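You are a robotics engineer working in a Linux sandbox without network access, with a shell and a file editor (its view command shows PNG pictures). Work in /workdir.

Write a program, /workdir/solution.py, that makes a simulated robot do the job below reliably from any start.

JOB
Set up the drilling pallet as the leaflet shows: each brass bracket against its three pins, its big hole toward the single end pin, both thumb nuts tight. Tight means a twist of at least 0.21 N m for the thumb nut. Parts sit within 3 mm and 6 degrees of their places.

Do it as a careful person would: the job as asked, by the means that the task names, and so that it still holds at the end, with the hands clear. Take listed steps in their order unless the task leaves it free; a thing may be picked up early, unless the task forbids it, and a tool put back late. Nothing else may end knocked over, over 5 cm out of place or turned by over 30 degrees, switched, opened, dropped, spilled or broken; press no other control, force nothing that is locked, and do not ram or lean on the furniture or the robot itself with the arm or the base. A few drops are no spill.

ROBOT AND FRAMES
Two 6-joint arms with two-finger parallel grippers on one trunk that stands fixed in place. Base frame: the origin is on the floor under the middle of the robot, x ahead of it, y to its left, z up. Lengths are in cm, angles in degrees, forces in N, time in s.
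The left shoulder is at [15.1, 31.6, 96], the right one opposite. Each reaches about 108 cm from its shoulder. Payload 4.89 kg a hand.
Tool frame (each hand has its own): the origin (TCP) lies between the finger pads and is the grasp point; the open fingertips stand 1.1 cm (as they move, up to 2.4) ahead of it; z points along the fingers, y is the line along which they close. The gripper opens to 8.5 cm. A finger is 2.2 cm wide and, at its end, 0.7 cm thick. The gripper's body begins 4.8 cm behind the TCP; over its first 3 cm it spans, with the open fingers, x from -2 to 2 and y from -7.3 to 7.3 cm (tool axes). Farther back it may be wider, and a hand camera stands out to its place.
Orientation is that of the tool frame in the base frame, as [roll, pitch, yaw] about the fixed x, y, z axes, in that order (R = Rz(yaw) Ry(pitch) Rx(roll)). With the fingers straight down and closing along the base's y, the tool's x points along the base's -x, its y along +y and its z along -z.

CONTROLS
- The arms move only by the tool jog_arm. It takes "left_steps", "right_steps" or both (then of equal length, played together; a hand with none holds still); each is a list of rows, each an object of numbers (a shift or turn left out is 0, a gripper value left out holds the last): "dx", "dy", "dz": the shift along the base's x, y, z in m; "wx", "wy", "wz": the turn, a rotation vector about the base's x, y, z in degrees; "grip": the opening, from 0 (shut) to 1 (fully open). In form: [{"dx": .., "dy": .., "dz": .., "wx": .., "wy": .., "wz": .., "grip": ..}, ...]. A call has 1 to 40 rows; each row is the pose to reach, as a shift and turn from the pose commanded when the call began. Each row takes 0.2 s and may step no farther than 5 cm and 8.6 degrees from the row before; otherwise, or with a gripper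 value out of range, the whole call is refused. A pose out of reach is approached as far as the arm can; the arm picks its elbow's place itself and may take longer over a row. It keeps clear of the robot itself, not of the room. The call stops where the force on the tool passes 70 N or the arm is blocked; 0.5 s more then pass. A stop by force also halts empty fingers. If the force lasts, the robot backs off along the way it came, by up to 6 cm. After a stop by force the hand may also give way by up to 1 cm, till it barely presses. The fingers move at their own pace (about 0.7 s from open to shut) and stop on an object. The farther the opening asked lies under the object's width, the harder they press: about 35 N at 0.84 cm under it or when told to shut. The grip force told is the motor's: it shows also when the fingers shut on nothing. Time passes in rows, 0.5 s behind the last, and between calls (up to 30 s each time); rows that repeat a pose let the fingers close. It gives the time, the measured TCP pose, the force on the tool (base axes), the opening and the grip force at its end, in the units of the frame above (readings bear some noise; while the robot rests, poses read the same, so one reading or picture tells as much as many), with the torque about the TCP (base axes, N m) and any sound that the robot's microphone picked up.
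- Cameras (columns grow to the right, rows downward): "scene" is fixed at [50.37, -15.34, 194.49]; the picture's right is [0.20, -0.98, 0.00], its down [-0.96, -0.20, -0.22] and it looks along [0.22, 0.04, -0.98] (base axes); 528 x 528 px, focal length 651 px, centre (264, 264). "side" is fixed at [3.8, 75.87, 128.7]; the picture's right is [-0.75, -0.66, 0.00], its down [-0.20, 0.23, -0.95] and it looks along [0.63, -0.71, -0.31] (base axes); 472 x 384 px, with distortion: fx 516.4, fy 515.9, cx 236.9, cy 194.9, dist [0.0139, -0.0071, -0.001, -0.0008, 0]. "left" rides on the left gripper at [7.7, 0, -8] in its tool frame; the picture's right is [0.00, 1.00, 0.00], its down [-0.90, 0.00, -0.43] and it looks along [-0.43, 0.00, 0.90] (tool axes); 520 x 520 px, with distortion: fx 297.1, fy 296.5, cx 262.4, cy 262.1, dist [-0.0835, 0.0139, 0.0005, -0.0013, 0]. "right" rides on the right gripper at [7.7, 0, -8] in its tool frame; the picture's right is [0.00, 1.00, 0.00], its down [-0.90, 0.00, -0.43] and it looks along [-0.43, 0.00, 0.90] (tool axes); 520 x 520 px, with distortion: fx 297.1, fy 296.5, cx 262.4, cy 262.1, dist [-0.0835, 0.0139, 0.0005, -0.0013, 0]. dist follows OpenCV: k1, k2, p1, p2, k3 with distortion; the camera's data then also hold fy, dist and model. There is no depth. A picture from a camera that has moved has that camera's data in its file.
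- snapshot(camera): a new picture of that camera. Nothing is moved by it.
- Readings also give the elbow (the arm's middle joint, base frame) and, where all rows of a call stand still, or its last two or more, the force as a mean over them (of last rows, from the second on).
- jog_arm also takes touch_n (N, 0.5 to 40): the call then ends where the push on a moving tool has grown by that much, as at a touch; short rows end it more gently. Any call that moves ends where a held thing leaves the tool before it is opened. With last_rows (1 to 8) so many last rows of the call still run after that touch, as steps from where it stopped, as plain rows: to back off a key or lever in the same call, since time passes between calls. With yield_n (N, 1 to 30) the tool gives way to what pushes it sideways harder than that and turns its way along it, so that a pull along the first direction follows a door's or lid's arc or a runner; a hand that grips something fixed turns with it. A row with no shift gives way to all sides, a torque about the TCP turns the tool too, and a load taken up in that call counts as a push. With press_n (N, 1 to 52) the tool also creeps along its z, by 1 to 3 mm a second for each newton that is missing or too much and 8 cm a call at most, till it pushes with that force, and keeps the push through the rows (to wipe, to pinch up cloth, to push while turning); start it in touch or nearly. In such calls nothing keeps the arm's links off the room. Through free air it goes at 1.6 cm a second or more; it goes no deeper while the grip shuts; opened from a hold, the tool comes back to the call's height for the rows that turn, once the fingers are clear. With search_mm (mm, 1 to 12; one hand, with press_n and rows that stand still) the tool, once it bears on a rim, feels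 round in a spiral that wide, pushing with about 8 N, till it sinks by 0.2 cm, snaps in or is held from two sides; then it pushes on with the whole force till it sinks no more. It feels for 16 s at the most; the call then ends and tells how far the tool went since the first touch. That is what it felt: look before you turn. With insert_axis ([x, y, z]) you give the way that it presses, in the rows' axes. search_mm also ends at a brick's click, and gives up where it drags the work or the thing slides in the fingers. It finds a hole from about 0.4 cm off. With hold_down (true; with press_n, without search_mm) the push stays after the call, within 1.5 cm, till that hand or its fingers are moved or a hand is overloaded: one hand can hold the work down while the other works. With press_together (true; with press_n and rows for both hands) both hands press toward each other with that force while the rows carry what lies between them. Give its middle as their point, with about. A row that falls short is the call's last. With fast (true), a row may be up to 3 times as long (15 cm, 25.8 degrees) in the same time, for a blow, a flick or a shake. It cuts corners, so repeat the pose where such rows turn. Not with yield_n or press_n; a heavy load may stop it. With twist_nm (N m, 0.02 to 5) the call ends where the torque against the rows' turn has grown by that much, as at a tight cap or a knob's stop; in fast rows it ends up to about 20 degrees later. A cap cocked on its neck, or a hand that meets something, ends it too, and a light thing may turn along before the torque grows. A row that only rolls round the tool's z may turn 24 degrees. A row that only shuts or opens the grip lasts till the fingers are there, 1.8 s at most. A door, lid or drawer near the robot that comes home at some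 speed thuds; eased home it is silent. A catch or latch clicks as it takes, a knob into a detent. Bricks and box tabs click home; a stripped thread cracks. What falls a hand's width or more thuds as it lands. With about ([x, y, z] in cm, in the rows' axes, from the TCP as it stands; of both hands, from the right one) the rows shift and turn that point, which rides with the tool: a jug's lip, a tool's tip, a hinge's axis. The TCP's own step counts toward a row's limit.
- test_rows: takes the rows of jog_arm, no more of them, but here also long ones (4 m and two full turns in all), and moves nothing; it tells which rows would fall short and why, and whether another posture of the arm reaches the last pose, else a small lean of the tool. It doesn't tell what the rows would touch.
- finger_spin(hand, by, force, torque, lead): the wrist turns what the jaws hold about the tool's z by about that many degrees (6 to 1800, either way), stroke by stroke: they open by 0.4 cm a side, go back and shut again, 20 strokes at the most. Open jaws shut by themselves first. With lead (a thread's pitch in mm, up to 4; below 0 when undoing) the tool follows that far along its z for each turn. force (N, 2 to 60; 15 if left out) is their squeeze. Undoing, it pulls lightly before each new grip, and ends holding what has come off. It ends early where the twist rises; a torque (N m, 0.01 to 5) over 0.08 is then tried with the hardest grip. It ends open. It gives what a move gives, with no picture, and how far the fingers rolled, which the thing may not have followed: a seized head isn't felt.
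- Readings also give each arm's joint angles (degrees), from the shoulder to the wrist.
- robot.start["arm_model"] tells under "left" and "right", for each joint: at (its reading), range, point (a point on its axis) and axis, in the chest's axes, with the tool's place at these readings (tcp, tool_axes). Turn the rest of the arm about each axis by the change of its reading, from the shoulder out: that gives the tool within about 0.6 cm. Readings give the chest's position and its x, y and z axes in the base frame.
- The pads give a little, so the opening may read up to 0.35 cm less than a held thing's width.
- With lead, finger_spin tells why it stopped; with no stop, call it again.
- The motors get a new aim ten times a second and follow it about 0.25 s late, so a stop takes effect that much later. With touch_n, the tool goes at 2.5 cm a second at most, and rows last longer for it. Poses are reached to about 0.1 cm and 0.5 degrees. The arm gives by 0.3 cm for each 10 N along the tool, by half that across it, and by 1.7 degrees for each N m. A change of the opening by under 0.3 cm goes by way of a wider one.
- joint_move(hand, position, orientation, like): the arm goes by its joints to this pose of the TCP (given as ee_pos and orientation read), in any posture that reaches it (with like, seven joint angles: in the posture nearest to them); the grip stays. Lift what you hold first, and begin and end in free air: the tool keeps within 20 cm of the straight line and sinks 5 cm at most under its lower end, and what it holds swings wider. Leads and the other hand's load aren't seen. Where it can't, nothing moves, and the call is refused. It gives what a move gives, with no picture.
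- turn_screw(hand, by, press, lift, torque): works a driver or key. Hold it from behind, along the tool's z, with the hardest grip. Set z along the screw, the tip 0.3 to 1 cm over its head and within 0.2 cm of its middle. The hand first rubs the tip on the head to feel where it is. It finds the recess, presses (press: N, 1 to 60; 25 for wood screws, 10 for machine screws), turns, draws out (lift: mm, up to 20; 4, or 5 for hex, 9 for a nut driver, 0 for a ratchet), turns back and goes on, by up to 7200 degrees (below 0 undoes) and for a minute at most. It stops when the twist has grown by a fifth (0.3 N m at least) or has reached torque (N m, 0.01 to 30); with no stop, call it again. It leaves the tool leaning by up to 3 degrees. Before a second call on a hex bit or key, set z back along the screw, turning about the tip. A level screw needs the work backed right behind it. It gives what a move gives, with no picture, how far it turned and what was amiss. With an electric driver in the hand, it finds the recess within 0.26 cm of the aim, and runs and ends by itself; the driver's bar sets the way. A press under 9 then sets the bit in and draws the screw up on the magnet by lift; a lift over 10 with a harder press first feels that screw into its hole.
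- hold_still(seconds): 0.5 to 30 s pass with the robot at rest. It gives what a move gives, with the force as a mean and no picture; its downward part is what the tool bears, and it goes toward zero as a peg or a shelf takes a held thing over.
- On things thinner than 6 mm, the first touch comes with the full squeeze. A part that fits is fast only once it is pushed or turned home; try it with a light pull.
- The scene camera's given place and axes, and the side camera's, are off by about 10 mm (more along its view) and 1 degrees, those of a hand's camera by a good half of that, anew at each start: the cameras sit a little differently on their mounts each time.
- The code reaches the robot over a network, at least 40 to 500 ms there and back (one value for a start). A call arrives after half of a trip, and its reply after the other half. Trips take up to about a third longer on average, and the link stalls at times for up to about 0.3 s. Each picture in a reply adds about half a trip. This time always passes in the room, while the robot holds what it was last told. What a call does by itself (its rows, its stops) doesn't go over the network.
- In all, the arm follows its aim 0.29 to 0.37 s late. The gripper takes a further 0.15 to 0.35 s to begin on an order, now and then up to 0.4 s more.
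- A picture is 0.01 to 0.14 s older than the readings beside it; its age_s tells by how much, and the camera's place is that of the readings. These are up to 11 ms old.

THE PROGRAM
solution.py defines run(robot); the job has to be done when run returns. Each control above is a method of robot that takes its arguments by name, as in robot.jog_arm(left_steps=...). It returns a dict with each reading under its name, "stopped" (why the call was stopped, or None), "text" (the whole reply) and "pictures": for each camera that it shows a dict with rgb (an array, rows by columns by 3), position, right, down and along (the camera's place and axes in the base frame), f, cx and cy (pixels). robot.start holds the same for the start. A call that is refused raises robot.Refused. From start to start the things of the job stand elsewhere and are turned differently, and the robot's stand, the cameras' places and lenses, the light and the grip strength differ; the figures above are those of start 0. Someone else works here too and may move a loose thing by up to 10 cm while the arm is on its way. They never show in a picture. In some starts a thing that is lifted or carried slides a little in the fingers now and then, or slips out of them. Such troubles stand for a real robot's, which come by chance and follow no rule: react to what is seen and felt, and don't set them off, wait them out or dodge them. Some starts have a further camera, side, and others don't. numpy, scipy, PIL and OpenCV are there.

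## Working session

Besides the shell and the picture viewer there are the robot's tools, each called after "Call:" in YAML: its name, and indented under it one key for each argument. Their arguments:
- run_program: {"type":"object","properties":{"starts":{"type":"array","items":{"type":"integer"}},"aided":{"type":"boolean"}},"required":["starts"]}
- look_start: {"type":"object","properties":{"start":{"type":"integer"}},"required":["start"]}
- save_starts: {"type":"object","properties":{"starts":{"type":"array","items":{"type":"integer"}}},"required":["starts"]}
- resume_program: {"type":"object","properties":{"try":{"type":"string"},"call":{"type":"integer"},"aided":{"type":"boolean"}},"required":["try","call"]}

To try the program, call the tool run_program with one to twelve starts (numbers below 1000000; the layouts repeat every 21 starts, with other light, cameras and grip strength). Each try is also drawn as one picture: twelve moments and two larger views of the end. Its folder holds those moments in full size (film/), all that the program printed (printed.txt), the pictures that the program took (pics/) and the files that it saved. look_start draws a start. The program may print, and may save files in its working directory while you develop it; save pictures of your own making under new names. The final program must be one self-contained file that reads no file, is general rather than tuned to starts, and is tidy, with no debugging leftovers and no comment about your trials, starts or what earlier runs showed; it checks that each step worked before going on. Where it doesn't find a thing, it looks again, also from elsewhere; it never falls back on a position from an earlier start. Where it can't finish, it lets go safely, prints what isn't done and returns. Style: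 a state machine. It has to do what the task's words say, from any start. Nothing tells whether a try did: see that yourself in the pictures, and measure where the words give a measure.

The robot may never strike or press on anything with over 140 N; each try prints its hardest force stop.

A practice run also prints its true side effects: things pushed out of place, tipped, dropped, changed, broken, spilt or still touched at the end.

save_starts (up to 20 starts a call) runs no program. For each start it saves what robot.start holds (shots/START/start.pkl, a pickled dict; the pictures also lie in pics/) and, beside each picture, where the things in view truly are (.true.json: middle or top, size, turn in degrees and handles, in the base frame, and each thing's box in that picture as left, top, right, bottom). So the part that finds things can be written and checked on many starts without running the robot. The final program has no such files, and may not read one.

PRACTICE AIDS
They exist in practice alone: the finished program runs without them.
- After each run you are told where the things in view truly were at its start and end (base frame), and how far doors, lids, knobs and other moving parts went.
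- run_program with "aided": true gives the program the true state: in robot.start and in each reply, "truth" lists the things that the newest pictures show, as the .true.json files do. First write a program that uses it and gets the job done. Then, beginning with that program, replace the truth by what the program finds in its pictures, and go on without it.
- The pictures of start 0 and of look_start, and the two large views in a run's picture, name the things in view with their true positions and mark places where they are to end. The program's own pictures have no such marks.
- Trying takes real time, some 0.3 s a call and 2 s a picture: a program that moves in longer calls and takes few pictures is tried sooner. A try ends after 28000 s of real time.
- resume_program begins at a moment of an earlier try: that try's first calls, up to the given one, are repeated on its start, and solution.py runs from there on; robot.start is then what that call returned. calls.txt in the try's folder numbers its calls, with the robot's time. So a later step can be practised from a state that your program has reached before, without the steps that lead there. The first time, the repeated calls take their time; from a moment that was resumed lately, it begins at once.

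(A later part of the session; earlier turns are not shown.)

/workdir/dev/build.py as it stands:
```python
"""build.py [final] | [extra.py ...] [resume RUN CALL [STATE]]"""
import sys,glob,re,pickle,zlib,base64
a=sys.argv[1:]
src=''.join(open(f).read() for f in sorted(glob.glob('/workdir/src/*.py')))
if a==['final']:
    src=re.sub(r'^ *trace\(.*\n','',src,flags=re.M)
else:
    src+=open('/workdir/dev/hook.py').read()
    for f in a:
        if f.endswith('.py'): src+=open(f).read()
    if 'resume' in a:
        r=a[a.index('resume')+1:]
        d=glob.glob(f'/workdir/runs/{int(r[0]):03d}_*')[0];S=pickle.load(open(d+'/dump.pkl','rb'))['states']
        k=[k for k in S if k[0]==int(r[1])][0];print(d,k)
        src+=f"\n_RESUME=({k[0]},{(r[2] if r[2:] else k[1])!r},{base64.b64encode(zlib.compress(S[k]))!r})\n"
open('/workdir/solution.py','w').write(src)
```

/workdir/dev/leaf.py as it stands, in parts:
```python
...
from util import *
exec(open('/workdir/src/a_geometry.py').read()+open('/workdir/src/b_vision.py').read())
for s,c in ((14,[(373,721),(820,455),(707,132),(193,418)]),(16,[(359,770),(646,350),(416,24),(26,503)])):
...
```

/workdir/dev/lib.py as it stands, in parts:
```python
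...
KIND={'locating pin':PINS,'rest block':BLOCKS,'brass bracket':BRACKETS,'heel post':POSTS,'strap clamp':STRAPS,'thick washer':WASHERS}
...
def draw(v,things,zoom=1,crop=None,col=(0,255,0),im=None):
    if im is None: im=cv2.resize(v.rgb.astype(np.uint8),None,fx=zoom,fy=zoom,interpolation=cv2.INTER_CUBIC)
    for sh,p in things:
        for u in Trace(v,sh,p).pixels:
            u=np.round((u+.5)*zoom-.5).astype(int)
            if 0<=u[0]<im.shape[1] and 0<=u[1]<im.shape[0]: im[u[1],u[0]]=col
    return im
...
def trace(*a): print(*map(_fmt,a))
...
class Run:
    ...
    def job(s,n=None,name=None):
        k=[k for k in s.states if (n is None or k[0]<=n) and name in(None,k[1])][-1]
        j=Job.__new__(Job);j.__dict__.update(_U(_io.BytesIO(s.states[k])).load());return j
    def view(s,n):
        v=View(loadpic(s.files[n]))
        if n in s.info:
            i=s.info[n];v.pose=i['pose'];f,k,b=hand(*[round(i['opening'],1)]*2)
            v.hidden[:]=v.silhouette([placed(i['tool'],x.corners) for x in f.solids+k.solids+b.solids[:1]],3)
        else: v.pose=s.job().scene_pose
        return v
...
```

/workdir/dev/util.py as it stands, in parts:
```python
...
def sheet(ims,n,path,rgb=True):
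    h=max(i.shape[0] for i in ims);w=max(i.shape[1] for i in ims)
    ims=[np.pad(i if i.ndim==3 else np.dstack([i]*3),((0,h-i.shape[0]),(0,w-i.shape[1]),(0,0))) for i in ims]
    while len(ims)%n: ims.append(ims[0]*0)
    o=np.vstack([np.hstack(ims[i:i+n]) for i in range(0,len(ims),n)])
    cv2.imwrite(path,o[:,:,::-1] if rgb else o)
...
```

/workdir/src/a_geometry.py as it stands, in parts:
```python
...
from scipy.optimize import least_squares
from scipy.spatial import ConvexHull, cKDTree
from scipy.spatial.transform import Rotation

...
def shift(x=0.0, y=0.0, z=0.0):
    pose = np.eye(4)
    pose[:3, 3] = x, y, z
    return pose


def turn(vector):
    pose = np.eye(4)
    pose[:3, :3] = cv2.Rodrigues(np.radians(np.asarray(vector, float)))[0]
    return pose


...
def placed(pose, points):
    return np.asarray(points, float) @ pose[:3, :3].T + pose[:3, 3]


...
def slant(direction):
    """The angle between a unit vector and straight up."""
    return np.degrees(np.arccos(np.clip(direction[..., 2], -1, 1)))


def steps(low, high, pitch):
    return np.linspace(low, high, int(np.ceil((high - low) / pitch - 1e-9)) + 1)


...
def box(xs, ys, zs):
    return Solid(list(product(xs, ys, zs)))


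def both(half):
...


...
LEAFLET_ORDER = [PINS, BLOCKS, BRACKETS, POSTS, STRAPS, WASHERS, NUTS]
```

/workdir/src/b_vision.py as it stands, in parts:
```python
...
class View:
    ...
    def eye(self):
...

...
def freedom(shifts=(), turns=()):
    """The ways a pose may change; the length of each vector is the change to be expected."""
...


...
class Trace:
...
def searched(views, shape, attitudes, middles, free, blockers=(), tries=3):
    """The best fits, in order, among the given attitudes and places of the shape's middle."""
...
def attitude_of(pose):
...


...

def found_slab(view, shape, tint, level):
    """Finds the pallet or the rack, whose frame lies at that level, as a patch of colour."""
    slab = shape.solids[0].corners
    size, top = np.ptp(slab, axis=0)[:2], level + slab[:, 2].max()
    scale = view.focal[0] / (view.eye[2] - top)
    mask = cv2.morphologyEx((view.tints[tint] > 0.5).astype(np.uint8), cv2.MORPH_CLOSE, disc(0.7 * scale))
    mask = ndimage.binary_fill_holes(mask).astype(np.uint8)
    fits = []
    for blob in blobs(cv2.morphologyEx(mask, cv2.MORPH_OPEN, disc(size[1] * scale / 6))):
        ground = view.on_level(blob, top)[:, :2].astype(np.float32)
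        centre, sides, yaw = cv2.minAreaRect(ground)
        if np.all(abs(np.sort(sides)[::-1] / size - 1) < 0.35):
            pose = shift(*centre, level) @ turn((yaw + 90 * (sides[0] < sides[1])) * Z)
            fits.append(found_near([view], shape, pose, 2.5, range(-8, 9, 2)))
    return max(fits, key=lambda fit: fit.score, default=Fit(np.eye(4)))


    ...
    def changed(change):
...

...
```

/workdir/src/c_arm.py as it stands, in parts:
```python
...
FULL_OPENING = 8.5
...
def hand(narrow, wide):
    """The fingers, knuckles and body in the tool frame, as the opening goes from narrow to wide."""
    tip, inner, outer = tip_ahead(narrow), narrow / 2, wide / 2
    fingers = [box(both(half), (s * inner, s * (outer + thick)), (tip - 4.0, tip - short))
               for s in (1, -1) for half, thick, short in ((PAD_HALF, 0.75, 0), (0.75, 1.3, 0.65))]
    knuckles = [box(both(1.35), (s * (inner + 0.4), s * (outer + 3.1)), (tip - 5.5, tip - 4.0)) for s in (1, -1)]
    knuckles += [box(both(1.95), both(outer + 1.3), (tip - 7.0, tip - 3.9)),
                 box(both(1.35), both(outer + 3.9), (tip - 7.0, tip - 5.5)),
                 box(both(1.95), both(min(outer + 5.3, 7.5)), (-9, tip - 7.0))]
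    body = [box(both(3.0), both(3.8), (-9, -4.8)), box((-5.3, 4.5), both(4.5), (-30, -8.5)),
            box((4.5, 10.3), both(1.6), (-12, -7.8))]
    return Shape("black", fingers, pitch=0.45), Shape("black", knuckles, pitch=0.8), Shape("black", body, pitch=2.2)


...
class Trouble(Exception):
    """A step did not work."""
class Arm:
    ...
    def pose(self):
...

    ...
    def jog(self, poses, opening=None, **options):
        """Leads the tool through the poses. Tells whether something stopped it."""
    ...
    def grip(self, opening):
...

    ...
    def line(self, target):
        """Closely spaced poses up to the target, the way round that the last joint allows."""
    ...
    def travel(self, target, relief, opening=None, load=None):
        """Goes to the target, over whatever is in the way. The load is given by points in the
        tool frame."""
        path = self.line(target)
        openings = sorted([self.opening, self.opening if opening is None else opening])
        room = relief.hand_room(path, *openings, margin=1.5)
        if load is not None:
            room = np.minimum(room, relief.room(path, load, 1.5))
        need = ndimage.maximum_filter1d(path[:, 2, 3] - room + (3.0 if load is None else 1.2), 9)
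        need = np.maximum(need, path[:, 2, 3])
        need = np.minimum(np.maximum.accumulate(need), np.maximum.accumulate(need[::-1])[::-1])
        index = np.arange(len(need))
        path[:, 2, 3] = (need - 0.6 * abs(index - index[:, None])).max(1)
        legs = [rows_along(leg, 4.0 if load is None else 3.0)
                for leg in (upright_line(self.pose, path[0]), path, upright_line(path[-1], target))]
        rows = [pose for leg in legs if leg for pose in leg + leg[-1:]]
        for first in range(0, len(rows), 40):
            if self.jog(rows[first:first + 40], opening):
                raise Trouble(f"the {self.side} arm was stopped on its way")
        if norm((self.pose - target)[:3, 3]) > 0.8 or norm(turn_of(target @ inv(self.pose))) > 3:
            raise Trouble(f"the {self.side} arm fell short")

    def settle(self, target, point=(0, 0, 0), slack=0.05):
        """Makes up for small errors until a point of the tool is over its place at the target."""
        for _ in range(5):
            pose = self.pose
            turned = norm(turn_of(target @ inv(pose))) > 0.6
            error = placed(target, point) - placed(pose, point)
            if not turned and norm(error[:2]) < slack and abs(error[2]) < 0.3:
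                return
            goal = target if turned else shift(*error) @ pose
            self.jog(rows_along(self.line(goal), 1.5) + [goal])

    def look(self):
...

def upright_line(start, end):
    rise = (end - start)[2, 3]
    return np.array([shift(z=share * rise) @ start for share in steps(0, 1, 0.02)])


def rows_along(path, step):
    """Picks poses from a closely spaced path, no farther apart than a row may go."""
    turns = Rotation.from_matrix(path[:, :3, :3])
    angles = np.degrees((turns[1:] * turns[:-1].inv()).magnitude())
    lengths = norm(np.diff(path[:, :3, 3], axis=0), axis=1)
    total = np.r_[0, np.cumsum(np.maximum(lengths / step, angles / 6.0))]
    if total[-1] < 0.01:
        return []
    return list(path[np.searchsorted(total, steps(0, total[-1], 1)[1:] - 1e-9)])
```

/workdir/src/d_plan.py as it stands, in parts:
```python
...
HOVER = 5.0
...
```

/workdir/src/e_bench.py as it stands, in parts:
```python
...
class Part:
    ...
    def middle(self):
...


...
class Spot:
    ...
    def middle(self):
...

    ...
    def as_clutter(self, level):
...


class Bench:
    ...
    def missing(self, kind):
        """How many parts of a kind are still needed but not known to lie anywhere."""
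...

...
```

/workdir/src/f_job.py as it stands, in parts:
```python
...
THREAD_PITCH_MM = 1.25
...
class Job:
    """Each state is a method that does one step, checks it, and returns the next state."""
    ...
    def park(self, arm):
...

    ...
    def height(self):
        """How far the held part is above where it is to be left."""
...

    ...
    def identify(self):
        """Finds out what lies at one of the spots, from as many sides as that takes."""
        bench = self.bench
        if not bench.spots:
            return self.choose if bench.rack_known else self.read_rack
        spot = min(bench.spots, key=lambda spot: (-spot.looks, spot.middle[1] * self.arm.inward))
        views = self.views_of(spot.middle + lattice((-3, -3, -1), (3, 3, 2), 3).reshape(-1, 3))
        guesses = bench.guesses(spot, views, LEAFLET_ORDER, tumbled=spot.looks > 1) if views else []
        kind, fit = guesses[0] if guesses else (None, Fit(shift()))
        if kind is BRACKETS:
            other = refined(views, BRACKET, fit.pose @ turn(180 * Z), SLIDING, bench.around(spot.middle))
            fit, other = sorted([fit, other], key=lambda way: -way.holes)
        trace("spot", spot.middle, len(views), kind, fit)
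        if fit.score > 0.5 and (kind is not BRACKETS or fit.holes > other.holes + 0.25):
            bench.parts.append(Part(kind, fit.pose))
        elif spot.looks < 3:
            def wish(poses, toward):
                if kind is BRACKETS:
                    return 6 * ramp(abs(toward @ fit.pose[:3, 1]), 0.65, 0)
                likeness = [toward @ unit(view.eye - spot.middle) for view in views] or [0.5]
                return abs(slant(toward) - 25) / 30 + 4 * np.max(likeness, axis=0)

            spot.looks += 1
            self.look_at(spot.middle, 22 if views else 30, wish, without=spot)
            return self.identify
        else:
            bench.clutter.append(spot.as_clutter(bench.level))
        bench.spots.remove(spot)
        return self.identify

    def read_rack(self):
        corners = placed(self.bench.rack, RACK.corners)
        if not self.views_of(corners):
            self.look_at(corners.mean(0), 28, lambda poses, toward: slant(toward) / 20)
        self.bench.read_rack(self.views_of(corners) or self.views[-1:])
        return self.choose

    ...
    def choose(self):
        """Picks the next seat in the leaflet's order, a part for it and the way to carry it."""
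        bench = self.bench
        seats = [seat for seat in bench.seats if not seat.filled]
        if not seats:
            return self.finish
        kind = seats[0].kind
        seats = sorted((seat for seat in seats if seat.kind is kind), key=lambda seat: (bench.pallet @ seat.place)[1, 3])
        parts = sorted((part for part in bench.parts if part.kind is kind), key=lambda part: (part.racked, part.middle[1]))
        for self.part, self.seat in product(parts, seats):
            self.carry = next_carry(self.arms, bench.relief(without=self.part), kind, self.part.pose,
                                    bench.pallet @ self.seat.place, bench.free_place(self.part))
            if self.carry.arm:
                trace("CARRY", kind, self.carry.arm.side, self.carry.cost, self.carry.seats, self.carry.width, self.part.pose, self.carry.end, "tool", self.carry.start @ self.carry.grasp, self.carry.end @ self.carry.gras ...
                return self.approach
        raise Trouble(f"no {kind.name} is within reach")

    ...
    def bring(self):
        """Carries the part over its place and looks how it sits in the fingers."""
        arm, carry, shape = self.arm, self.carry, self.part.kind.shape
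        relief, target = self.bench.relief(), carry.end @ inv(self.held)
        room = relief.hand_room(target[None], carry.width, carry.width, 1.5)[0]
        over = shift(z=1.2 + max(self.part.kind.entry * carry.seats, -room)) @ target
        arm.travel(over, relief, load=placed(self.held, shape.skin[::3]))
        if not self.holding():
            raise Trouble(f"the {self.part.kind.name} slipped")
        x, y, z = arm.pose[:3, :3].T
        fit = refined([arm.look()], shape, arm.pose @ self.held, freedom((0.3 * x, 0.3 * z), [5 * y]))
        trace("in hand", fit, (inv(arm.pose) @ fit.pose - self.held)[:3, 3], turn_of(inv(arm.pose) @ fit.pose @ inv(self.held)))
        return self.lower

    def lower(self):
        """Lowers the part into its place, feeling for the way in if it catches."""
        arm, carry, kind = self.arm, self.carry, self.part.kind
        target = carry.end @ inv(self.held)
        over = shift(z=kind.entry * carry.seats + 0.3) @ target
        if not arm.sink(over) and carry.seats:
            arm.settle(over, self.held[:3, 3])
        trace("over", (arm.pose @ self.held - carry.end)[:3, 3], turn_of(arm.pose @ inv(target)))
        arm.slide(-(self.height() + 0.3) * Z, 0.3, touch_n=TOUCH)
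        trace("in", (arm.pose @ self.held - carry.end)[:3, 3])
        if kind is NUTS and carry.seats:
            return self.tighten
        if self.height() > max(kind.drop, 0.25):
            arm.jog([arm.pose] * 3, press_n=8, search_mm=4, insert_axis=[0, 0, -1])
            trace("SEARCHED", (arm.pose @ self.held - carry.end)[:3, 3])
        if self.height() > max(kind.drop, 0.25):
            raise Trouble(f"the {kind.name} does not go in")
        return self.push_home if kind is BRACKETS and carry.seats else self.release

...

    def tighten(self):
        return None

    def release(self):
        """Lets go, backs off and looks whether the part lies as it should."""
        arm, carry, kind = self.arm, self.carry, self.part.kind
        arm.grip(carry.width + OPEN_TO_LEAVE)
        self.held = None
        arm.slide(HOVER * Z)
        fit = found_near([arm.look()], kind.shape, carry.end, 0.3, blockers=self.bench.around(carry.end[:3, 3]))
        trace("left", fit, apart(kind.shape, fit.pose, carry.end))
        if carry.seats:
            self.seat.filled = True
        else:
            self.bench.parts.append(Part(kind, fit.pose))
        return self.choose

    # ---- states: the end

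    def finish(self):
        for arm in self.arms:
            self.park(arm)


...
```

Call:
run_program:
  starts: [3,0,13]
  aided: true

```text
start 3: the program ran to its end; ended at 154 s after 59 calls; force stops 0; side effects: stop pin is still touched; picture: runs/011_start3/film.png
truly, at the start (base frame, cm): locating pin middle [74.6, 13.1, 76.3], turned -78.0 degrees; locating pin middle [78.3, 13.9, 76.3], turned -78.0 degrees; locating pin middle [82.0, 14.7, 76.3], turned -78.0 degrees; heel post middle [89.8, 4.1, 77.1], turned 170.0 degrees; rest block middle [88.3, -38.3, 74.6], turned 141.0 degrees; brass bracket middle [68.9, -13.8, 75.8], turned -86.0 degrees; strap clamp middle [96.6, -32.9, 74.6], turned 101.0 degrees; thick washer middle [90.3, 16.5, 76.8], turned -78.0 degrees; locating pin middle [75.5, 9.2, 76.3], turned -78.0 degrees; locating pin middle [79.2, 10.0, 76.3], turned -78.0 degrees; locating pin middle [82.9, 10.8, 76.3], turned -78.0 degrees; heel post middle [99.0, -15.8, 77.1], turned 100.0 degrees; rest block middle [96.5, -4.4, 74.6], turned 26.0 degrees; brass bracket middle [67.4, -30.6, 75.8], turned -20.0 degrees; strap clamp middle [98.1, -24.9, 74.6], turned 12.0 degrees; thick washer middle [91.2, 12.6, 76.8], turned -78.0 degrees
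truly, at the end (base frame, cm): locating pin middle [74.6, 13.1, 76.3], turned -78.0 degrees; locating pin middle [78.3, 13.9, 76.3], turned -78.0 degrees; locating pin middle [82.0, 14.7, 76.3], turned -78.0 degrees; heel post middle [89.8, 4.1, 77.1], turned 170.0 degrees; rest block middle [88.3, -38.3, 74.6], turned 141.0 degrees; brass bracket middle [68.9, -13.8, 75.8], turned -86.0 degrees; strap clamp middle [96.6, -32.9, 74.6], turned 101.0 degrees; thick washer middle [90.3, 16.5, 76.8], turned -78.0 degrees; locating pin middle [86.7, -28.3, 76.7], turned -180.0 degrees; locating pin middle [82.3, -28.3, 76.7], turned -30.0 degrees; locating pin middle [80.5, -26.5, 76.7], turned -116.0 degrees; heel post middle [99.0, -15.8, 77.1], turned 100.0 degrees; rest block middle [96.5, -4.4, 74.6], turned 26.0 degrees; brass bracket middle [67.4, -30.6, 75.8], turned -20.0 degrees; strap clamp middle [98.1, -24.9, 74.6], turned 12.0 degrees; thick washer middle [91.2, 12.6, 76.8], turned -78.0 degrees
the locating pin does not go in
calls 59 time 153.1 cpu 29

start 0: the program ran to its end; ended at 87 s after 32 calls; force stops 0; side effects: stop pin is still touched; picture: runs/011_start0/film.png
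truly, at the start (base frame, cm): locating pin middle [86.1, 16.4, 76.3], turned -86.0 degrees; locating pin middle [89.9, 16.6, 76.3], turned -86.0 degrees; locating pin middle [93.7, 16.9, 76.3], turned -86.0 degrees; heel post middle [75.6, 0.6, 77.1], turned 161.0 degrees; rest block middle [67.7, -21.1, 74.6], turned -47.0 degrees; brass bracket middle [76.9, -15.3, 75.8], turned -94.0 degrees; strap clamp middle [100.0, -22.5, 74.6], turned -99.0 degrees; thick washer middle [102.1, 17.5, 76.8], turned -86.0 degrees; locating pin middle [86.3, 12.4, 76.3], turned -86.0 degrees; locating pin middle [90.1, 12.6, 76.3], turned -86.0 degrees; locating pin middle [93.9, 12.9, 76.3], turned -86.0 degrees; heel post middle [70.8, 10.1, 77.1], turned -160.0 degrees; rest block middle [73.7, -39.2, 74.6], turned 144.0 degrees; brass bracket middle [76.8, -27.0, 75.8], turned -63.0 degrees; strap clamp middle [76.6, -7.9, 74.6], turned -144.0 degrees; thick washer middle [102.4, 13.5, 76.8], turned -86.0 degrees
truly, at the end (base frame, cm): locating pin middle [86.1, 16.4, 76.3], turned -86.0 degrees; locating pin middle [89.9, 16.6, 76.3], turned -86.0 degrees; locating pin middle [93.7, 16.9, 76.3], turned -86.0 degrees; heel post middle [75.6, 0.6, 77.1], turned 161.0 degrees; rest block middle [67.7, -21.1, 74.6], turned -47.0 degrees; brass bracket middle [76.9, -15.3, 75.8], turned -94.0 degrees; strap clamp middle [100.0, -22.5, 74.6], turned -99.0 degrees; thick washer middle [102.1, 17.5, 76.8], turned -86.0 degrees; locating pin middle [86.3, 12.4, 76.3], turned -86.0 degrees; locating pin middle [91.7, -23.3, 76.7], turned -49.0 degrees; locating pin middle [93.9, 12.9, 76.3], turned -86.0 degrees; heel post middle [70.8, 10.1, 77.1], turned -160.0 degrees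; rest block middle [73.7, -39.2, 74.6], turned 144.0 degrees; brass bracket middle [76.8, -27.0, 75.8], turned -63.0 degrees; strap clamp middle [76.6, -7.9, 74.6], turned -144.0 degrees; thick washer middle [102.4, 13.5, 76.8], turned -86.0 degrees
the locating pin does not go in
calls 32 time 86.8 cpu 22

start 13: the program crashed; ended at 131 s after 35 calls; force stops 0; side effects: none; picture: runs/011_start13/film.png
truly, at the start (base frame, cm): locating pin middle [74.8, 17.6, 76.3], turned -90.0 degrees; locating pin middle [78.6, 17.6, 76.3], turned -90.0 degrees; locating pin middle [82.4, 17.6, 76.3], turned -90.0 degrees; heel post middle [70.3, 22.1, 77.1], turned -61.0 degrees; rest block middle [67.3, 2.3, 74.6], turned -119.0 degrees; brass bracket middle [71.6, -17.0, 75.8], turned -89.0 degrees; strap clamp middle [83.3, -33.6, 74.6], turned -163.0 degrees; thick washer middle [90.9, 17.6, 76.8], turned -90.0 degrees; locating pin middle [74.8, 13.6, 76.3], turned -90.0 degrees; locating pin middle [78.6, 13.6, 76.3], turned -90.0 degrees; locating pin middle [82.4, 13.6, 76.3], turned -90.0 degrees; heel post middle [68.8, 12.5, 77.1], turned 122.0 degrees; rest block middle [63.9, -22.9, 74.6], turned 126.0 degrees; brass bracket middle [72.8, -21.2, 75.8], turned -91.0 degrees; strap clamp middle [72.2, -30.7, 74.6], turned 17.0 degrees; thick washer middle [90.9, 13.6, 76.8], turned -90.0 degrees
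truly, at the end (base frame, cm): locating pin middle [74.8, 17.6, 76.3], turned -90.0 degrees; locating pin middle [78.6, 17.6, 76.3], turned -90.0 degrees; locating pin middle [82.4, 17.6, 76.3], turned -90.0 degrees; heel post middle [70.3, 22.1, 77.1], turned -61.0 degrees; rest block middle [67.3, 2.3, 74.6], turned -119.0 degrees; brass bracket middle [71.6, -17.0, 75.8], turned -89.0 degrees; strap clamp middle [83.3, -33.6, 74.6], turned -163.0 degrees; thick washer middle [90.9, 17.6, 76.8], turned -90.0 degrees; locating pin middle [74.8, 13.6, 76.3], turned -90.0 degrees; locating pin middle [78.6, 13.6, 76.3], turned -90.0 degrees; locating pin middle [82.4, 13.6, 76.3], turned -90.0 degrees; heel post middle [68.8, 12.5, 77.1], turned 122.0 degrees; rest block middle [63.9, -22.9, 74.6], turned 126.0 degrees; brass bracket middle [72.8, -21.2, 75.8], turned -91.0 degrees; strap clamp middle [72.2, -30.7, 74.6], turned 17.0 degrees; thick washer middle [90.9, 13.6, 76.8], turned -90.0 degrees
calls 34 time 123.7 cpu 31
Traceback (most recent call last):
  File "solution.py", line 1649, in run
    try: _run(robot)
         ~~~~^^^^^^^
  File "solution.py", line 1573, in run
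    state = state()
  File "solution.py", line 1630, in g
    try: return f(self)
                ~^^^^^^
  File "solution.py", line 1440, in identify
    self.look_at(spot.middle, 22 if views else 30, wish, without=spot)
    ~~~~~~~~~~~~^^^^^^^^^^^^^^^^^^^^^^^^^^^^^^^^^^^^^^^^^^^^^^^^^^^^^^
  File "solution.py", line 1376, in look_at
    arm.travel(choices[arm][1], self.bench.relief(), FULL_OPENING)
    ~~~~~~~~~~^^^^^^^^^^^^^^^^^^^^^^^^^^^^^^^^^^^^^^^^^^^^^^^^^^^^
  File "solution.py", line 903, in travel
    if self.jog(rows[first:first + 40], opening):
       ~~~~~~~~^^^^^^^^^^^^^^^^^^^^^^^^^^^^^^^^^
  File "solution.py", line 855, in jog
    self.reply = self.robot.jog_arm(**{f"{self.side}_steps": rows}, **options)
                 ~~~~~~~~~~~~~~~~~~^^^^^^^^^^^^^^^^^^^^^^^^^^^^^^^^^^^^^^^^^^^
  File "solution.py", line 1607, in call
    r = getattr(s._r, name)(**kw); _G["n"] += 1; _G["t"] = r.get("time", _G["t"])
Refused: row 1 steps farther than a row can; nothing moved
```

```bash
cd /workdir; ls runs
```

```text
003_start2
004_start0
005_start15
006_start15
007_start15
009_start15
010_start3
010_start7
011_start0
011_start13
011_start3
```

```bash
cd /workdir; cat > dev/lg <<'E'
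#!/bin/bash
# lg RUN START [from call [to call]] : trace without calls ; lgv = with calls
f=$(ls -d /workdir/runs/$(printf %03d $1)_start$2 /workdir/runs/$(printf %03d $1)_start$2_* 2>/dev/null)/log.txt
if [ -z "$3" ]; then grep -v -e '  \.' -e '==' -e socket $f | cut -c1-210; else awk -v a=$3 -v b=${4:-9999} '$1+0>=a && $1+0<=b' $f | sed 's/stopped in row/ST/; s/(.* hand)//; s/the force on the tool changed.*/touch/' | cut -c1-260; fi
E
chmod +x dev/lg; dev/lg 11 3 22; dev/lg 11 0 26; dev/lg 11 13 | grep spot;  dev/lg 11 13 32 | head
```

```text
 22 73s   .jog_ r 20  [75.51 9.16 83.76] F [-0.20 -1.00 0.10] T [-0.03 0.01 0.00] o 1.98  
 23 73s   .snap right
 23 73s aim <(75.40,9.11,74.43 y27.2 t0.0) e0.79 h0.00 c0.64 v0.70 S0.70> 0.14
 23 73s == take
 24 77s   .jog_ r 13 {'touch_n': 6} [75.48 9.28 78.75] F [-1.00 -0.20 -0.50] T [0.00 -0.01 -0.01] o 1.98  
 25 79s   .jog_ r 1  [75.49 9.26 78.75] F [0.80 -0.60 0.40] T [0.01 0.03 0.05] o 1.20  
 25 79s == bring
 26 85s   .jog_ r 24  [86.64 -28.56 81.71] F [0.60 -0.50 0.20] T [0.00 -0.01 0.02] o 1.20  
 27 85s   .snap right
 27 85s in hand <(86.67,-28.57,77.41 y-74.7 t2.5) e0.71 h0.00 c1.00 v0.16 S0.37> [-0.17  0.   -0.02] [ 0.   -2.46 -0.  ]
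 27 85s == lower
 28 87s   .jog_ r 4 {'touch_n': 6} [86.80 -28.50 80.79] F [-0.30 0.50 -0.40] T [0.00 -0.03 0.03] o 1.20  
 29 88s   .jog_ r 2  [86.73 -28.44 80.89] F [0.20 0.70 -0.10] T [-0.04 -0.04 0.00] o 1.20  
 29 88s over [0.02 0.03 1.74] [-0.32  0.02 -0.05]
 30 91s   .jog_ r 8 {'touch_n': 6} [86.71 -28.37 79.15] F [-0.10 -0.60 1.20] T [0.01 0.00 0.01] o 1.20 ST 8 : touch
 30 91s in [ 0.   0.1 -0. ]
 30 91s == release
 31 92s   .jog_ r 1  [86.71 -28.37 79.15] F [0.50 -0.50 0.40] T [0.00 0.00 0.01] o 1.55  
 32 94s   .jog_ r 4  [86.62 -28.40 84.03] F [-0.20 0.40 -0.40] T [0.02 0.01 0.00] o 1.55  
 33 94s   .snap right
 33 94s left <(86.65,-28.22,74.83 y-75.2 t0.0) e0.63 h0.00 c1.00 v0.67 S0.63> 0.12
 33 94s == choose
 33 94s CARRY locating pin right 0.86 True 1.20 (79.11,10.06,74.43 y12.2 t0.0) (82.27,-28.33,74.83 y74.8 t0.0) tool (79.00,10.01,78.73 y-152.8 t180.0) (82.24,-28.45,79.13 y-105.2 t180.0)
 33 94s == approach
 34 101s   .jog_ r 21  [79.07 9.98 83.86] F [-0.20 -0.10 0.00] T [0.03 -0.04 0.02] o 1.95  
 35 101s   .snap right
 35 101s aim <(79.09,9.98,74.43 y27.2 t0.0) e0.72 h0.00 c0.58 v0.70 S0.60> 0.09
 35 101s == take
 36 106s   .jog_ r 13 {'touch_n': 6} [78.99 9.96 78.74] F [1.00 0.40 0.20] T [0.01 -0.01 0.00] o 1.95  
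 37 107s   .jog_ r 1  [79.00 9.95 78.75] F [0.20 -0.40 0.90] T [-0.02 0.02 -0.01] o 1.22  
 37 107s == bring
 38 112s   .jog_ r 20  [82.36 -28.47 81.60] F [-0.30 0.10 -0.40] T [0.02 0.01 0.03] o 1.22  
 39 112s   .snap right
 39 112s in hand <(82.43,-28.23,77.31 y74.7 t2.2) e0.80 h0.00 c1.00 v0.14 S0.38> [-0.16 -0.   -0.03] [ 0.   -2.33 -0.  ]
 39 112s == lower
 40 114s   .jog_ r 4 {'touch_n': 6} [82.24 -28.36 80.89] F [0.00 0.20 0.70] T [0.02 -0.01 0.03] o 1.22  
 41 116s   .jog_ r 2  [82.19 -28.40 80.88] F [0.20 -0.30 -0.60] T [0.01 0.01 -0.02] o 1.22  
 42 117s   .jog_ r 2  [82.19 -28.39 80.88] F [0.90 0.30 0.00] T [0.01 -0.03 0.00] o 1.22  
 43 118s   .jog_ r 2  [82.24 -28.46 80.79] F [0.40 0.90 -0.70] T [0.01 -0.01 0.00] o 1.22  
 43 118s over [ 0.   -0.04  1.65] [-0.12 -0.07 -0.15]
 44 121s   .jog_ r 8 {'touch_n': 6} [82.25 -28.52 79.14] F [0.40 -0.30 -0.30] T [-0.01 0.00 0.01] o 1.22 ST 8 : touch
 44 121s in [ 0.01 -0.1  -0.  ]
 44 121s == release
 45 122s   .jog_ r 1  [82.25 -28.52 79.14] F [0.00 -0.20 0.60] T [0.01 -0.01 0.03] o 1.58  
 46 124s   .jog_ r 4  [82.37 -28.47 84.16] F [-0.10 0.10 -0.70] T [-0.03 -0.02 -0.03] o 1.58  
 47 124s   .snap right
 47 124s left <(82.28,-28.38,74.83 y74.8 t0.0) e0.66 h0.00 c1.00 v0.66 S0.66> 0.05
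 47 124s == choose
 47 124s CARRY locating pin right 1.38 True 1.20 (82.79,10.83,74.43 y12.2 t0.0) (80.55,-26.50,74.83 y-15.2 t0.0) tool (82.40,10.63,78.81 y-152.8 t175.0) (80.13,-26.39,79.21 y164.8 t175.0)
 47 124s == approach
 48 131s   .jog_ r 14  [82.33 10.49 83.67] F [-0.10 -0.40 -0.30] T [0.02 0.02 0.00] o 1.95  
 49 131s   .snap right
 49 131s aim <(82.78,10.77,74.43 y27.2 t0.0) e0.64 h0.00 c0.54 v0.69 S0.51> 0.06
 49 131s == take
 50 135s   .jog_ r 12 {'touch_n': 6} [82.25 10.67 78.88] F [-0.50 0.10 -0.10] T [-0.02 0.02 0.02] o 1.95  
 51 136s   .jog_ r 2  [82.47 10.61 78.81] F [0.20 0.10 -0.40] T [0.04 -0.01 0.02] o 1.95  
 52 138s   .jog_ r 1  [82.47 10.61 78.80] F [-0.60 0.20 0.60] T [-0.02 0.03 -0.02] o 1.23  
 52 138s == bring
 53 143s   .jog_ r 19  [80.10 -26.51 82.29] F [0.00 0.30 -0.30] T [0.03 0.00 0.00] o 1.23  
 54 143s   .snap right
 54 143s in hand <(80.52,-26.64,77.95 y-15.2 t0.6) e0.14 h0.00 c0.88 v0.11 S0.05> [-0.09 -0.   -0.04] [ 0.   -0.52  0.  ]
 54 143s == lower
 55 145s   .jog_ r 5 {'touch_n': 6} [80.38 -26.39 81.60] F [-0.10 0.10 -1.50] T [0.01 0.05 0.00] o 1.23 ST 5 : touch
 55 145s over [0.17 0.   2.39] [-0.19  0.05 -0.17]
 56 147s   .jog_ r 10 {'touch_n': 6} [80.31 -26.35 80.30] F [-0.10 0.80 -1.80] T [0.04 -0.03 0.04] o 1.14 ST 7 : touch
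 56 147s in [0.1  0.05 1.09]
 57 153s   .jog_ r 3 {'press_n': 8, 'search_mm': 4, 'insert_axis': [0, 0, -1]} [79.95 -26.30 80.24] F [0.40 0.20 0.50] T [0.03 0.04 0.04] o 1.14 ST 3 : it sank and bears again, or is held from two sides; the commanded pose is now the measured one 
 57 153s SEARCHED [-0.19  0.06  1.04]
 57 153s !! TROUBLE the locating pin does not go in
 58 153s   .snap right
 59 153s   .snap scene
 26 80s   .jog_ r 20  [91.37 -24.08 81.92] F [-0.20 -0.20 0.00] T [0.02 0.02 0.03] o 1.16  
 27 80s   .snap right
 27 80s in hand <(91.59,-23.37,77.13 y74.9 t0.3) e0.68 h0.00 c1.00 v0.39 S0.68> [ 0.07 -0.    0.25] [ 0.   -0.22  0.  ]
 27 80s == lower
 28 82s   .jog_ r 4 {'touch_n': 6} [91.49 -24.06 81.37] F [-0.10 0.30 0.70] T [0.01 0.02 0.02] o 1.16 ST 4 : touch
 28 82s over [-0.    0.06  2.01] [ 0.39 -0.1  -0.09]
 29 83s   .jog_ r 9 {'touch_n': 6} [91.48 -24.09 81.35] F [-0.60 -0.80 -0.30] T [-0.04 0.00 0.00] o 1.16 ST 3 : touch
 29 83s in [-0.01  0.02  1.98]
 30 87s   .jog_ r 3 {'press_n': 8, 'search_mm': 4, 'insert_axis': [0, 0, -1]} [91.45 -24.25 79.98] F [-0.80 0.00 1.10] T [0.03 -0.01 0.00] o 1.16 ST 3 : it sank and bears again, or is held from two sides; the commanded pose is now the measured one 
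 30 87s SEARCHED [-0.   -0.1   0.62]
 30 87s !! TROUBLE the locating pin does not go in
 31 87s   .snap right
 32 87s   .snap scene
 13 39s spot [ 97.61 -41.12  74.99] 0 None <(0.00,0.00,0.00 y0.0 t0.0) e0.00 h0.00 c0.00 v0.00 S0.00>
 15 44s spot [ 97.61 -41.12  74.99] 1 thumb nut <(97.28,-40.87,73.99 y0.0 t0.0) e0.68 h0.83 c0.86 v1.00 S0.68>
 15 44s spot [ 83.08 -33.54  74.99] 3 strap clamp <(83.28,-33.61,73.99 y16.8 t0.0) e0.83 h0.77 c0.85 v1.00 S0.83>
 15 44s spot [ 97.67 -33.27  74.99] 1 thumb nut <(97.34,-33.03,73.99 y-0.0 t0.0) e0.64 h0.65 c0.85 v1.00 S0.64>
 15 44s spot [ 72.17 -30.53  74.99] 2 strap clamp <(72.23,-30.61,73.99 y-162.7 t0.0) e0.86 h0.80 c0.92 v1.00 S0.86>
 15 44s spot [ 63.84 -22.78  74.99] 1 rest block <(64.04,-23.04,73.99 y37.3 t0.0) e0.54 h0.16 c0.79 v1.00 S0.53>
 15 44s spot [ 72.84 -21.11  74.99] 2 bracket <(72.85,-21.21,73.99 y-0.5 t0.0) e0.77 h0.84 c0.90 v1.00 S0.77>
 15 44s spot [ 71.63 -16.88  74.99] 3 bracket <(71.62,-16.97,73.99 y1.0 t0.0) e0.75 h0.79 c0.92 v1.00 S0.75>
 15 44s spot [67.38  2.39 74.99] 1 rest block <(67.48,2.26,73.99 y150.4 t0.0) e0.78 h0.64 c0.73 v1.00 S0.74>
 15 44s spot [69.32 12.94 74.99] 0 None <(0.00,0.00,0.00 y0.0 t0.0) e0.00 h0.00 c0.00 v0.00 S0.00>
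 17 61s spot [69.32 12.94 74.99] 1 heel post <(68.73,12.55,73.99 y-0.0 t0.0) e0.84 h0.00 c0.78 v1.00 S0.83>
 17 61s spot [70.84 22.62 74.99] 1 heel post <(70.37,22.39,73.99 y-0.0 t0.0) e0.60 h0.00 c0.76 v1.00 S0.58>
 17 61s spot [94.44 33.74 74.99] 0 None <(0.00,0.00,0.00 y0.0 t0.0) e0.00 h0.00 c0.00 v0.00 S0.00>
 30 107s spot [94.44 33.74 74.99] 1 washer <(96.25,35.13,73.99 y0.0 t0.0) e0.42 h0.31 c0.93 v1.00 S0.42>
 32 116s spot [94.44 33.74 74.99] 2 locating pin <(91.86,35.02,74.59 y73.9 t90.0) e0.39 h0.00 c0.86 v1.00 S0.39>
 34 124s spot [94.44 33.74 74.99] 3 locating pin <(92.62,36.59,74.59 y39.3 t90.0) e0.36 h0.00 c0.76 v1.00 S0.34>
 34 124s spot [88.29 34.44 74.99] 3 locating pin <(90.07,35.56,73.99 y-0.0 t0.0) e0.23 h0.00 c0.92 v1.00 S0.23>
    self.look_at(spot.middle, 22 if views else 30, wish, without=spot)
 32 116s   .snap left
 32 116s == identify
 32 116s spot [94.44 33.74 74.99] 2 locating pin <(91.86,35.02,74.59 y73.9 t90.0) e0.39 h0.00 c0.86 v1.00 S0.39>
 33 124s   .jog_ l 11  [95.62 39.15 85.43] F [0.30 -1.00 -0.60] T [0.03 -0.03 -0.01] o 8.50  
 34 124s   .snap left
 34 124s == identify
 34 124s spot [94.44 33.74 74.99] 3 locating pin <(92.62,36.59,74.59 y39.3 t90.0) e0.36 h0.00 c0.76 v1.00 S0.34>
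 34 124s == identify
 34 124s spot [88.29 34.44 74.99] 3 locating pin <(90.07,35.56,73.99 y-0.0 t0.0) e0.23 h0.00 c0.92 v1.00 S0.23>
 34 124s Traceback (most recent call last):
```

```bash
cd /workdir/dev; cat > t_hand.py <<'E'
from lib import *
def true_near(R,n,kind,mid):
    tr=R.info[n]['truth']
    if not tr: return None
    th=tr if isinstance(tr,list) else tr.get('things',[])
    th=[t for t in th if KIND.get(t['name']) is kind]
    return min(th,key=lambda t:norm(t['centre']-mid),default=None)
if __name__=='__main__':
  ims=[]
  for a in sys.argv[1:]:
    R=Run(*map(int,a.split(':')))
    for n,name in R.states:
        if name!='lower' or n not in R.info: continue
        j=R.job(n,name);i=R.info[n];p=i['tool']@j.held;k=j.part.kind;m=placed(p,k.shape.middle)
        t=true_near(R,n,k,m)
        trace(a,n,k,t and (t['centre']-m,'tool',(t['centre']-m)@i['tool'][:3,:3],'tilt',t['tilt']),'lean',slant(-i['tool'][:3,2]))
        ims.append(draw(R.view(n),[(k.shape,p)],2)[440:840,325:725])
  sheet(ims[-15:],5,'/workdir/v/a.png')
E
python3 t_hand.py 11:3 11:0
```

```text
11:3 27 locating pin [[-0.013 -0.087  0.013] tool [-0.08  -0.035 -0.014] tilt 0] lean 0.32
11:3 39 locating pin [[0.01  0.077 0.013] tool [-0.077  0.01  -0.014] tilt 1] lean 0.14
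11:3 54 locating pin [[ 0.06  -0.089 -1.107] tool [ 0.02  -0.066  1.11 ] tilt 4] lean 5.20
11:0 27 locating pin [[ 0.027  0.179 -0.689] tool [0.065 0.024 0.709] tilt 0] lean 19.80
```

View /workdir/v/a.png

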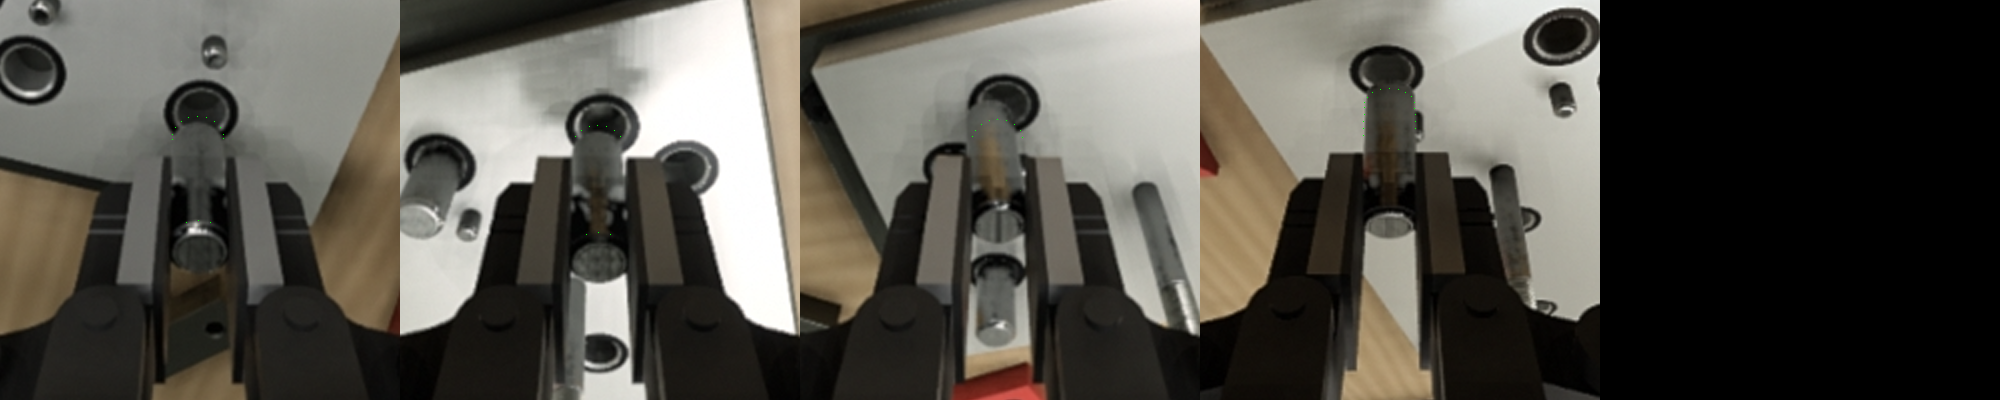

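```bash
cd /workdir && python3 - <<'E'
s=open('/workdir/src/c_arm.py').read()
a=s.index('    knuckles = [box(both(1.35)');b=s.index('    body = [box')
s=s[:a]+'''    knuckles = [box(both(half), (s * (inner + near), s * min(outer + far, 7.5)), (tip - back, tip - front))
                for s in (1, -1) for half, near, far, front, back in (
                    (1.35, 0.4, 3.1, 4.0, 5.5), (1.95, 0, 1.3, 3.9, 7.0),
                    (1.35, -inner / 2, 3.9, 5.5, 7.0), (1.95, -inner, 5.3, 7.0, 11.0))]
'''+s[b:]
a=s.index('def upright_line')
s=s[:a]+'''def rows_along(path, step):
    """Evenly spaced poses along a path, no farther apart than a row may go."""
    path = np.array(path)
    turns = Rotation.from_matrix(path[:, :3, :3])
    angles = np.degrees((turns[1:] * turns[:-1].inv()).magnitude())
    lengths = norm(np.diff(path[:, :3, 3], axis=0), axis=1)
    total = np.r_[0, np.cumsum(np.maximum(lengths / step, angles / 8.0) + 1e-9)]
    marks = steps(0, total[-1], 1)[1:]
    if total[-1] < 0.01:
        return []
    rows = np.tile(np.eye(4), (len(marks), 1, 1))
    rows[:, :3, :3] = Slerp(total, turns)(marks).as_matrix()
    rows[:, :3, 3] = np.column_stack([np.interp(marks, total, values) for values in path[:, :3, 3].T])
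    return list(rows)


'''
s=s.replace('''        legs = [rows_along(leg, 4.0 if load is None else 3.0)
                for leg in (upright_line(self.pose, path[0]), path, upright_line(path[-1], target))]''','''        legs = [rows_along(leg, 4.5 if load is None else 3.0)
                for leg in ([self.pose, path[0]], path, [path[-1], target])]''')
s=s.replace("self.jog(rows_along(self.line(goal), 1.5) + [goal])","self.jog(rows_along([pose, goal], 1.5) + [goal])")
open('/workdir/src/c_arm.py','w').write(s)
s=open('/workdir/src/a_geometry.py').read()
s=s.replace("import Rotation","import Rotation, Slerp").replace("import ConvexHull, cKDTree","import ConvexHull")
open('/workdir/src/a_geometry.py','w').write(s)

s=open('/workdir/src/b_vision.py').read()
s=s.replace('''def found_slab(''','''def found_in_hand(view, shape, pose, tool):
    """The fit of a held part, which may have slid down and turned between the pads."""
    middles = placed(pose, shape.middle) - np.outer(steps(0, 2.0, 0.05), Z)
    attitudes = [turn(pitch * tool[:3, 1]) @ attitude_of(pose) for pitch in (0,)]
    free = freedom((0.05 * tool[:3, 0], 0.05 * tool[:3, 1], Z), (0.5 * X, 0.5 * Y))
    return searched([view], shape, attitudes, middles, free)[0]


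def found_slab(''')
open('/workdir/src/b_vision.py','w').write(s)

s=open('/workdir/src/f_job.py').read()
a=s.index('        x, y, z = arm.pose[:3, :3].T');b=s.index('        return self.lower')
s=s[:a]+'''        fit = found_in_hand(arm.look(), shape, arm.pose @ self.held, arm.pose)
        slide = (arm.pose @ self.held - fit.pose)[2, 3]
        trace("in hand", fit, slide)
        if slide > 0.3:
            self.held = inv(arm.pose) @ shift(z=-slide) @ arm.pose @ self.held
'''+s[b:]
s=s.replace('''        if not bench.spots:
            return self.choose if bench.rack_known else self.read_rack
        spot = min(bench.spots, key=lambda spot: (-spot.looks, spot.middle[1] * self.arm.inward))
''','''        if not bench.rack_known:
            return self.read_rack
        if not bench.spots or all(bench.missing(kind) <= 0 for kind in LEAFLET_ORDER):
            bench.clutter += [spot.as_clutter(bench.level) for spot in bench.spots]
            bench.spots = []
            return self.choose
        spot = min(bench.spots, key=lambda spot: (-spot.looks, norm(spot.middle - bench.middle)))
''')
s=s.replace('''self.views[-1:])
        return self.choose''','''self.views[-1:])
        return self.identify''')
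s=s.replace('''        if self.height() > max(kind.drop, 0.25):''','''        if self.height() > 0.55:''')
s=s.replace('''    def tighten(self):
        return None
''','''    def tighten(self):
        arm = self.arm
        arm.jog([arm.pose] * 3, press_n=5)
        trace("pressed", self.height())
        for _ in range(3):
            arm.reply = self.robot.finger_spin(hand=arm.side, by=900, torque=0.4, lead=THREAD_PITCH_MM)
            trace("spun", self.height(), {k: v for k, v in arm.reply.items() if not k.startswith(("left", "right", "arm", "chest", "text"))})
            if arm.reply["stopped"]:
                break
        arm.grip(0)
        for angle in (3, 3, 3):
            arm.jog([arm.pose @ turn(angle * Z)] * 4)
        return self.release
''')
a=s.index('    # ---- states: the end')
s=s[:a]+'''    def recover(self):
        arm = self.arm
        self.troubles += 1
        if self.troubles > 12:
            return None
        arm.look()
        arm.grip(min(arm.opening + 0.6, FULL_OPENING))
        arm.slide(HOVER * Z)
        arm.grip(FULL_OPENING)
        arm.look()
        return self.survey

    # ---- states: the end

    def finish(self):
        for arm in self.arms:
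            self.park(arm)


def run(robot):
    job = Job(robot)
    state = job.find_pallet
    while state:
        try:
            state = state()
        except Trouble as trouble:
            print(trouble)
            state = job.recover
'''
s=s.replace('''        raise Trouble(f"no {kind.name} is within reach")''','''        trace("SKIP", kind)
        seats[0].filled = True
        return self.choose''')
open('/workdir/src/f_job.py','w').write(s)
E
cd dev; sed -i "s/^        ims.append(draw(R.view(n),\[(k.shape,p)\],2)/        f=found_in_hand(R.view(n),k.shape,p,i['tool']);trace('      ',f,placed(f.pose,k.shape.middle)-m)\n        ims.append(draw(R.view(n),[(k.shape,f.pose)],2)/" t_hand.py; python3 t_hand.py 11:3 11:0; python3 build.py
```

```text
11:3 27 locating pin [[-0.013 -0.087  0.013] tool [-0.08  -0.035 -0.014] tilt 0] lean 0.32
       <(86.59,-28.43,75.46 y-74.7 t0.3) e0.53 h0.00 c1.00 v0.60 S0.53> [-0.029 -0.018 -1.924]
11:3 39 locating pin [[0.01  0.077 0.013] tool [-0.077  0.01  -0.014] tilt 1] lean 0.14
       <(82.38,-28.38,75.64 y74.7 t0.2) e0.67 h0.00 c1.00 v0.48 S0.67> [-0.017  0.    -1.642]
11:3 54 locating pin [[ 0.06  -0.089 -1.107] tool [ 0.02  -0.066  1.11 ] tilt 4] lean 5.20
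       <(80.43,-26.58,75.89 y-15.2 t0.1) e0.38 h0.00 c0.93 v0.62 S0.38> [-0.004  0.031 -2.021]
11:0 27 locating pin [[ 0.027  0.179 -0.689] tool [0.065 0.024 0.709] tilt 0] lean 19.80
       <(91.55,-23.38,75.95 y74.9 t0.3) e0.65 h0.00 c1.00 v0.64 S0.65> [-0.024  0.01  -1.441]
```

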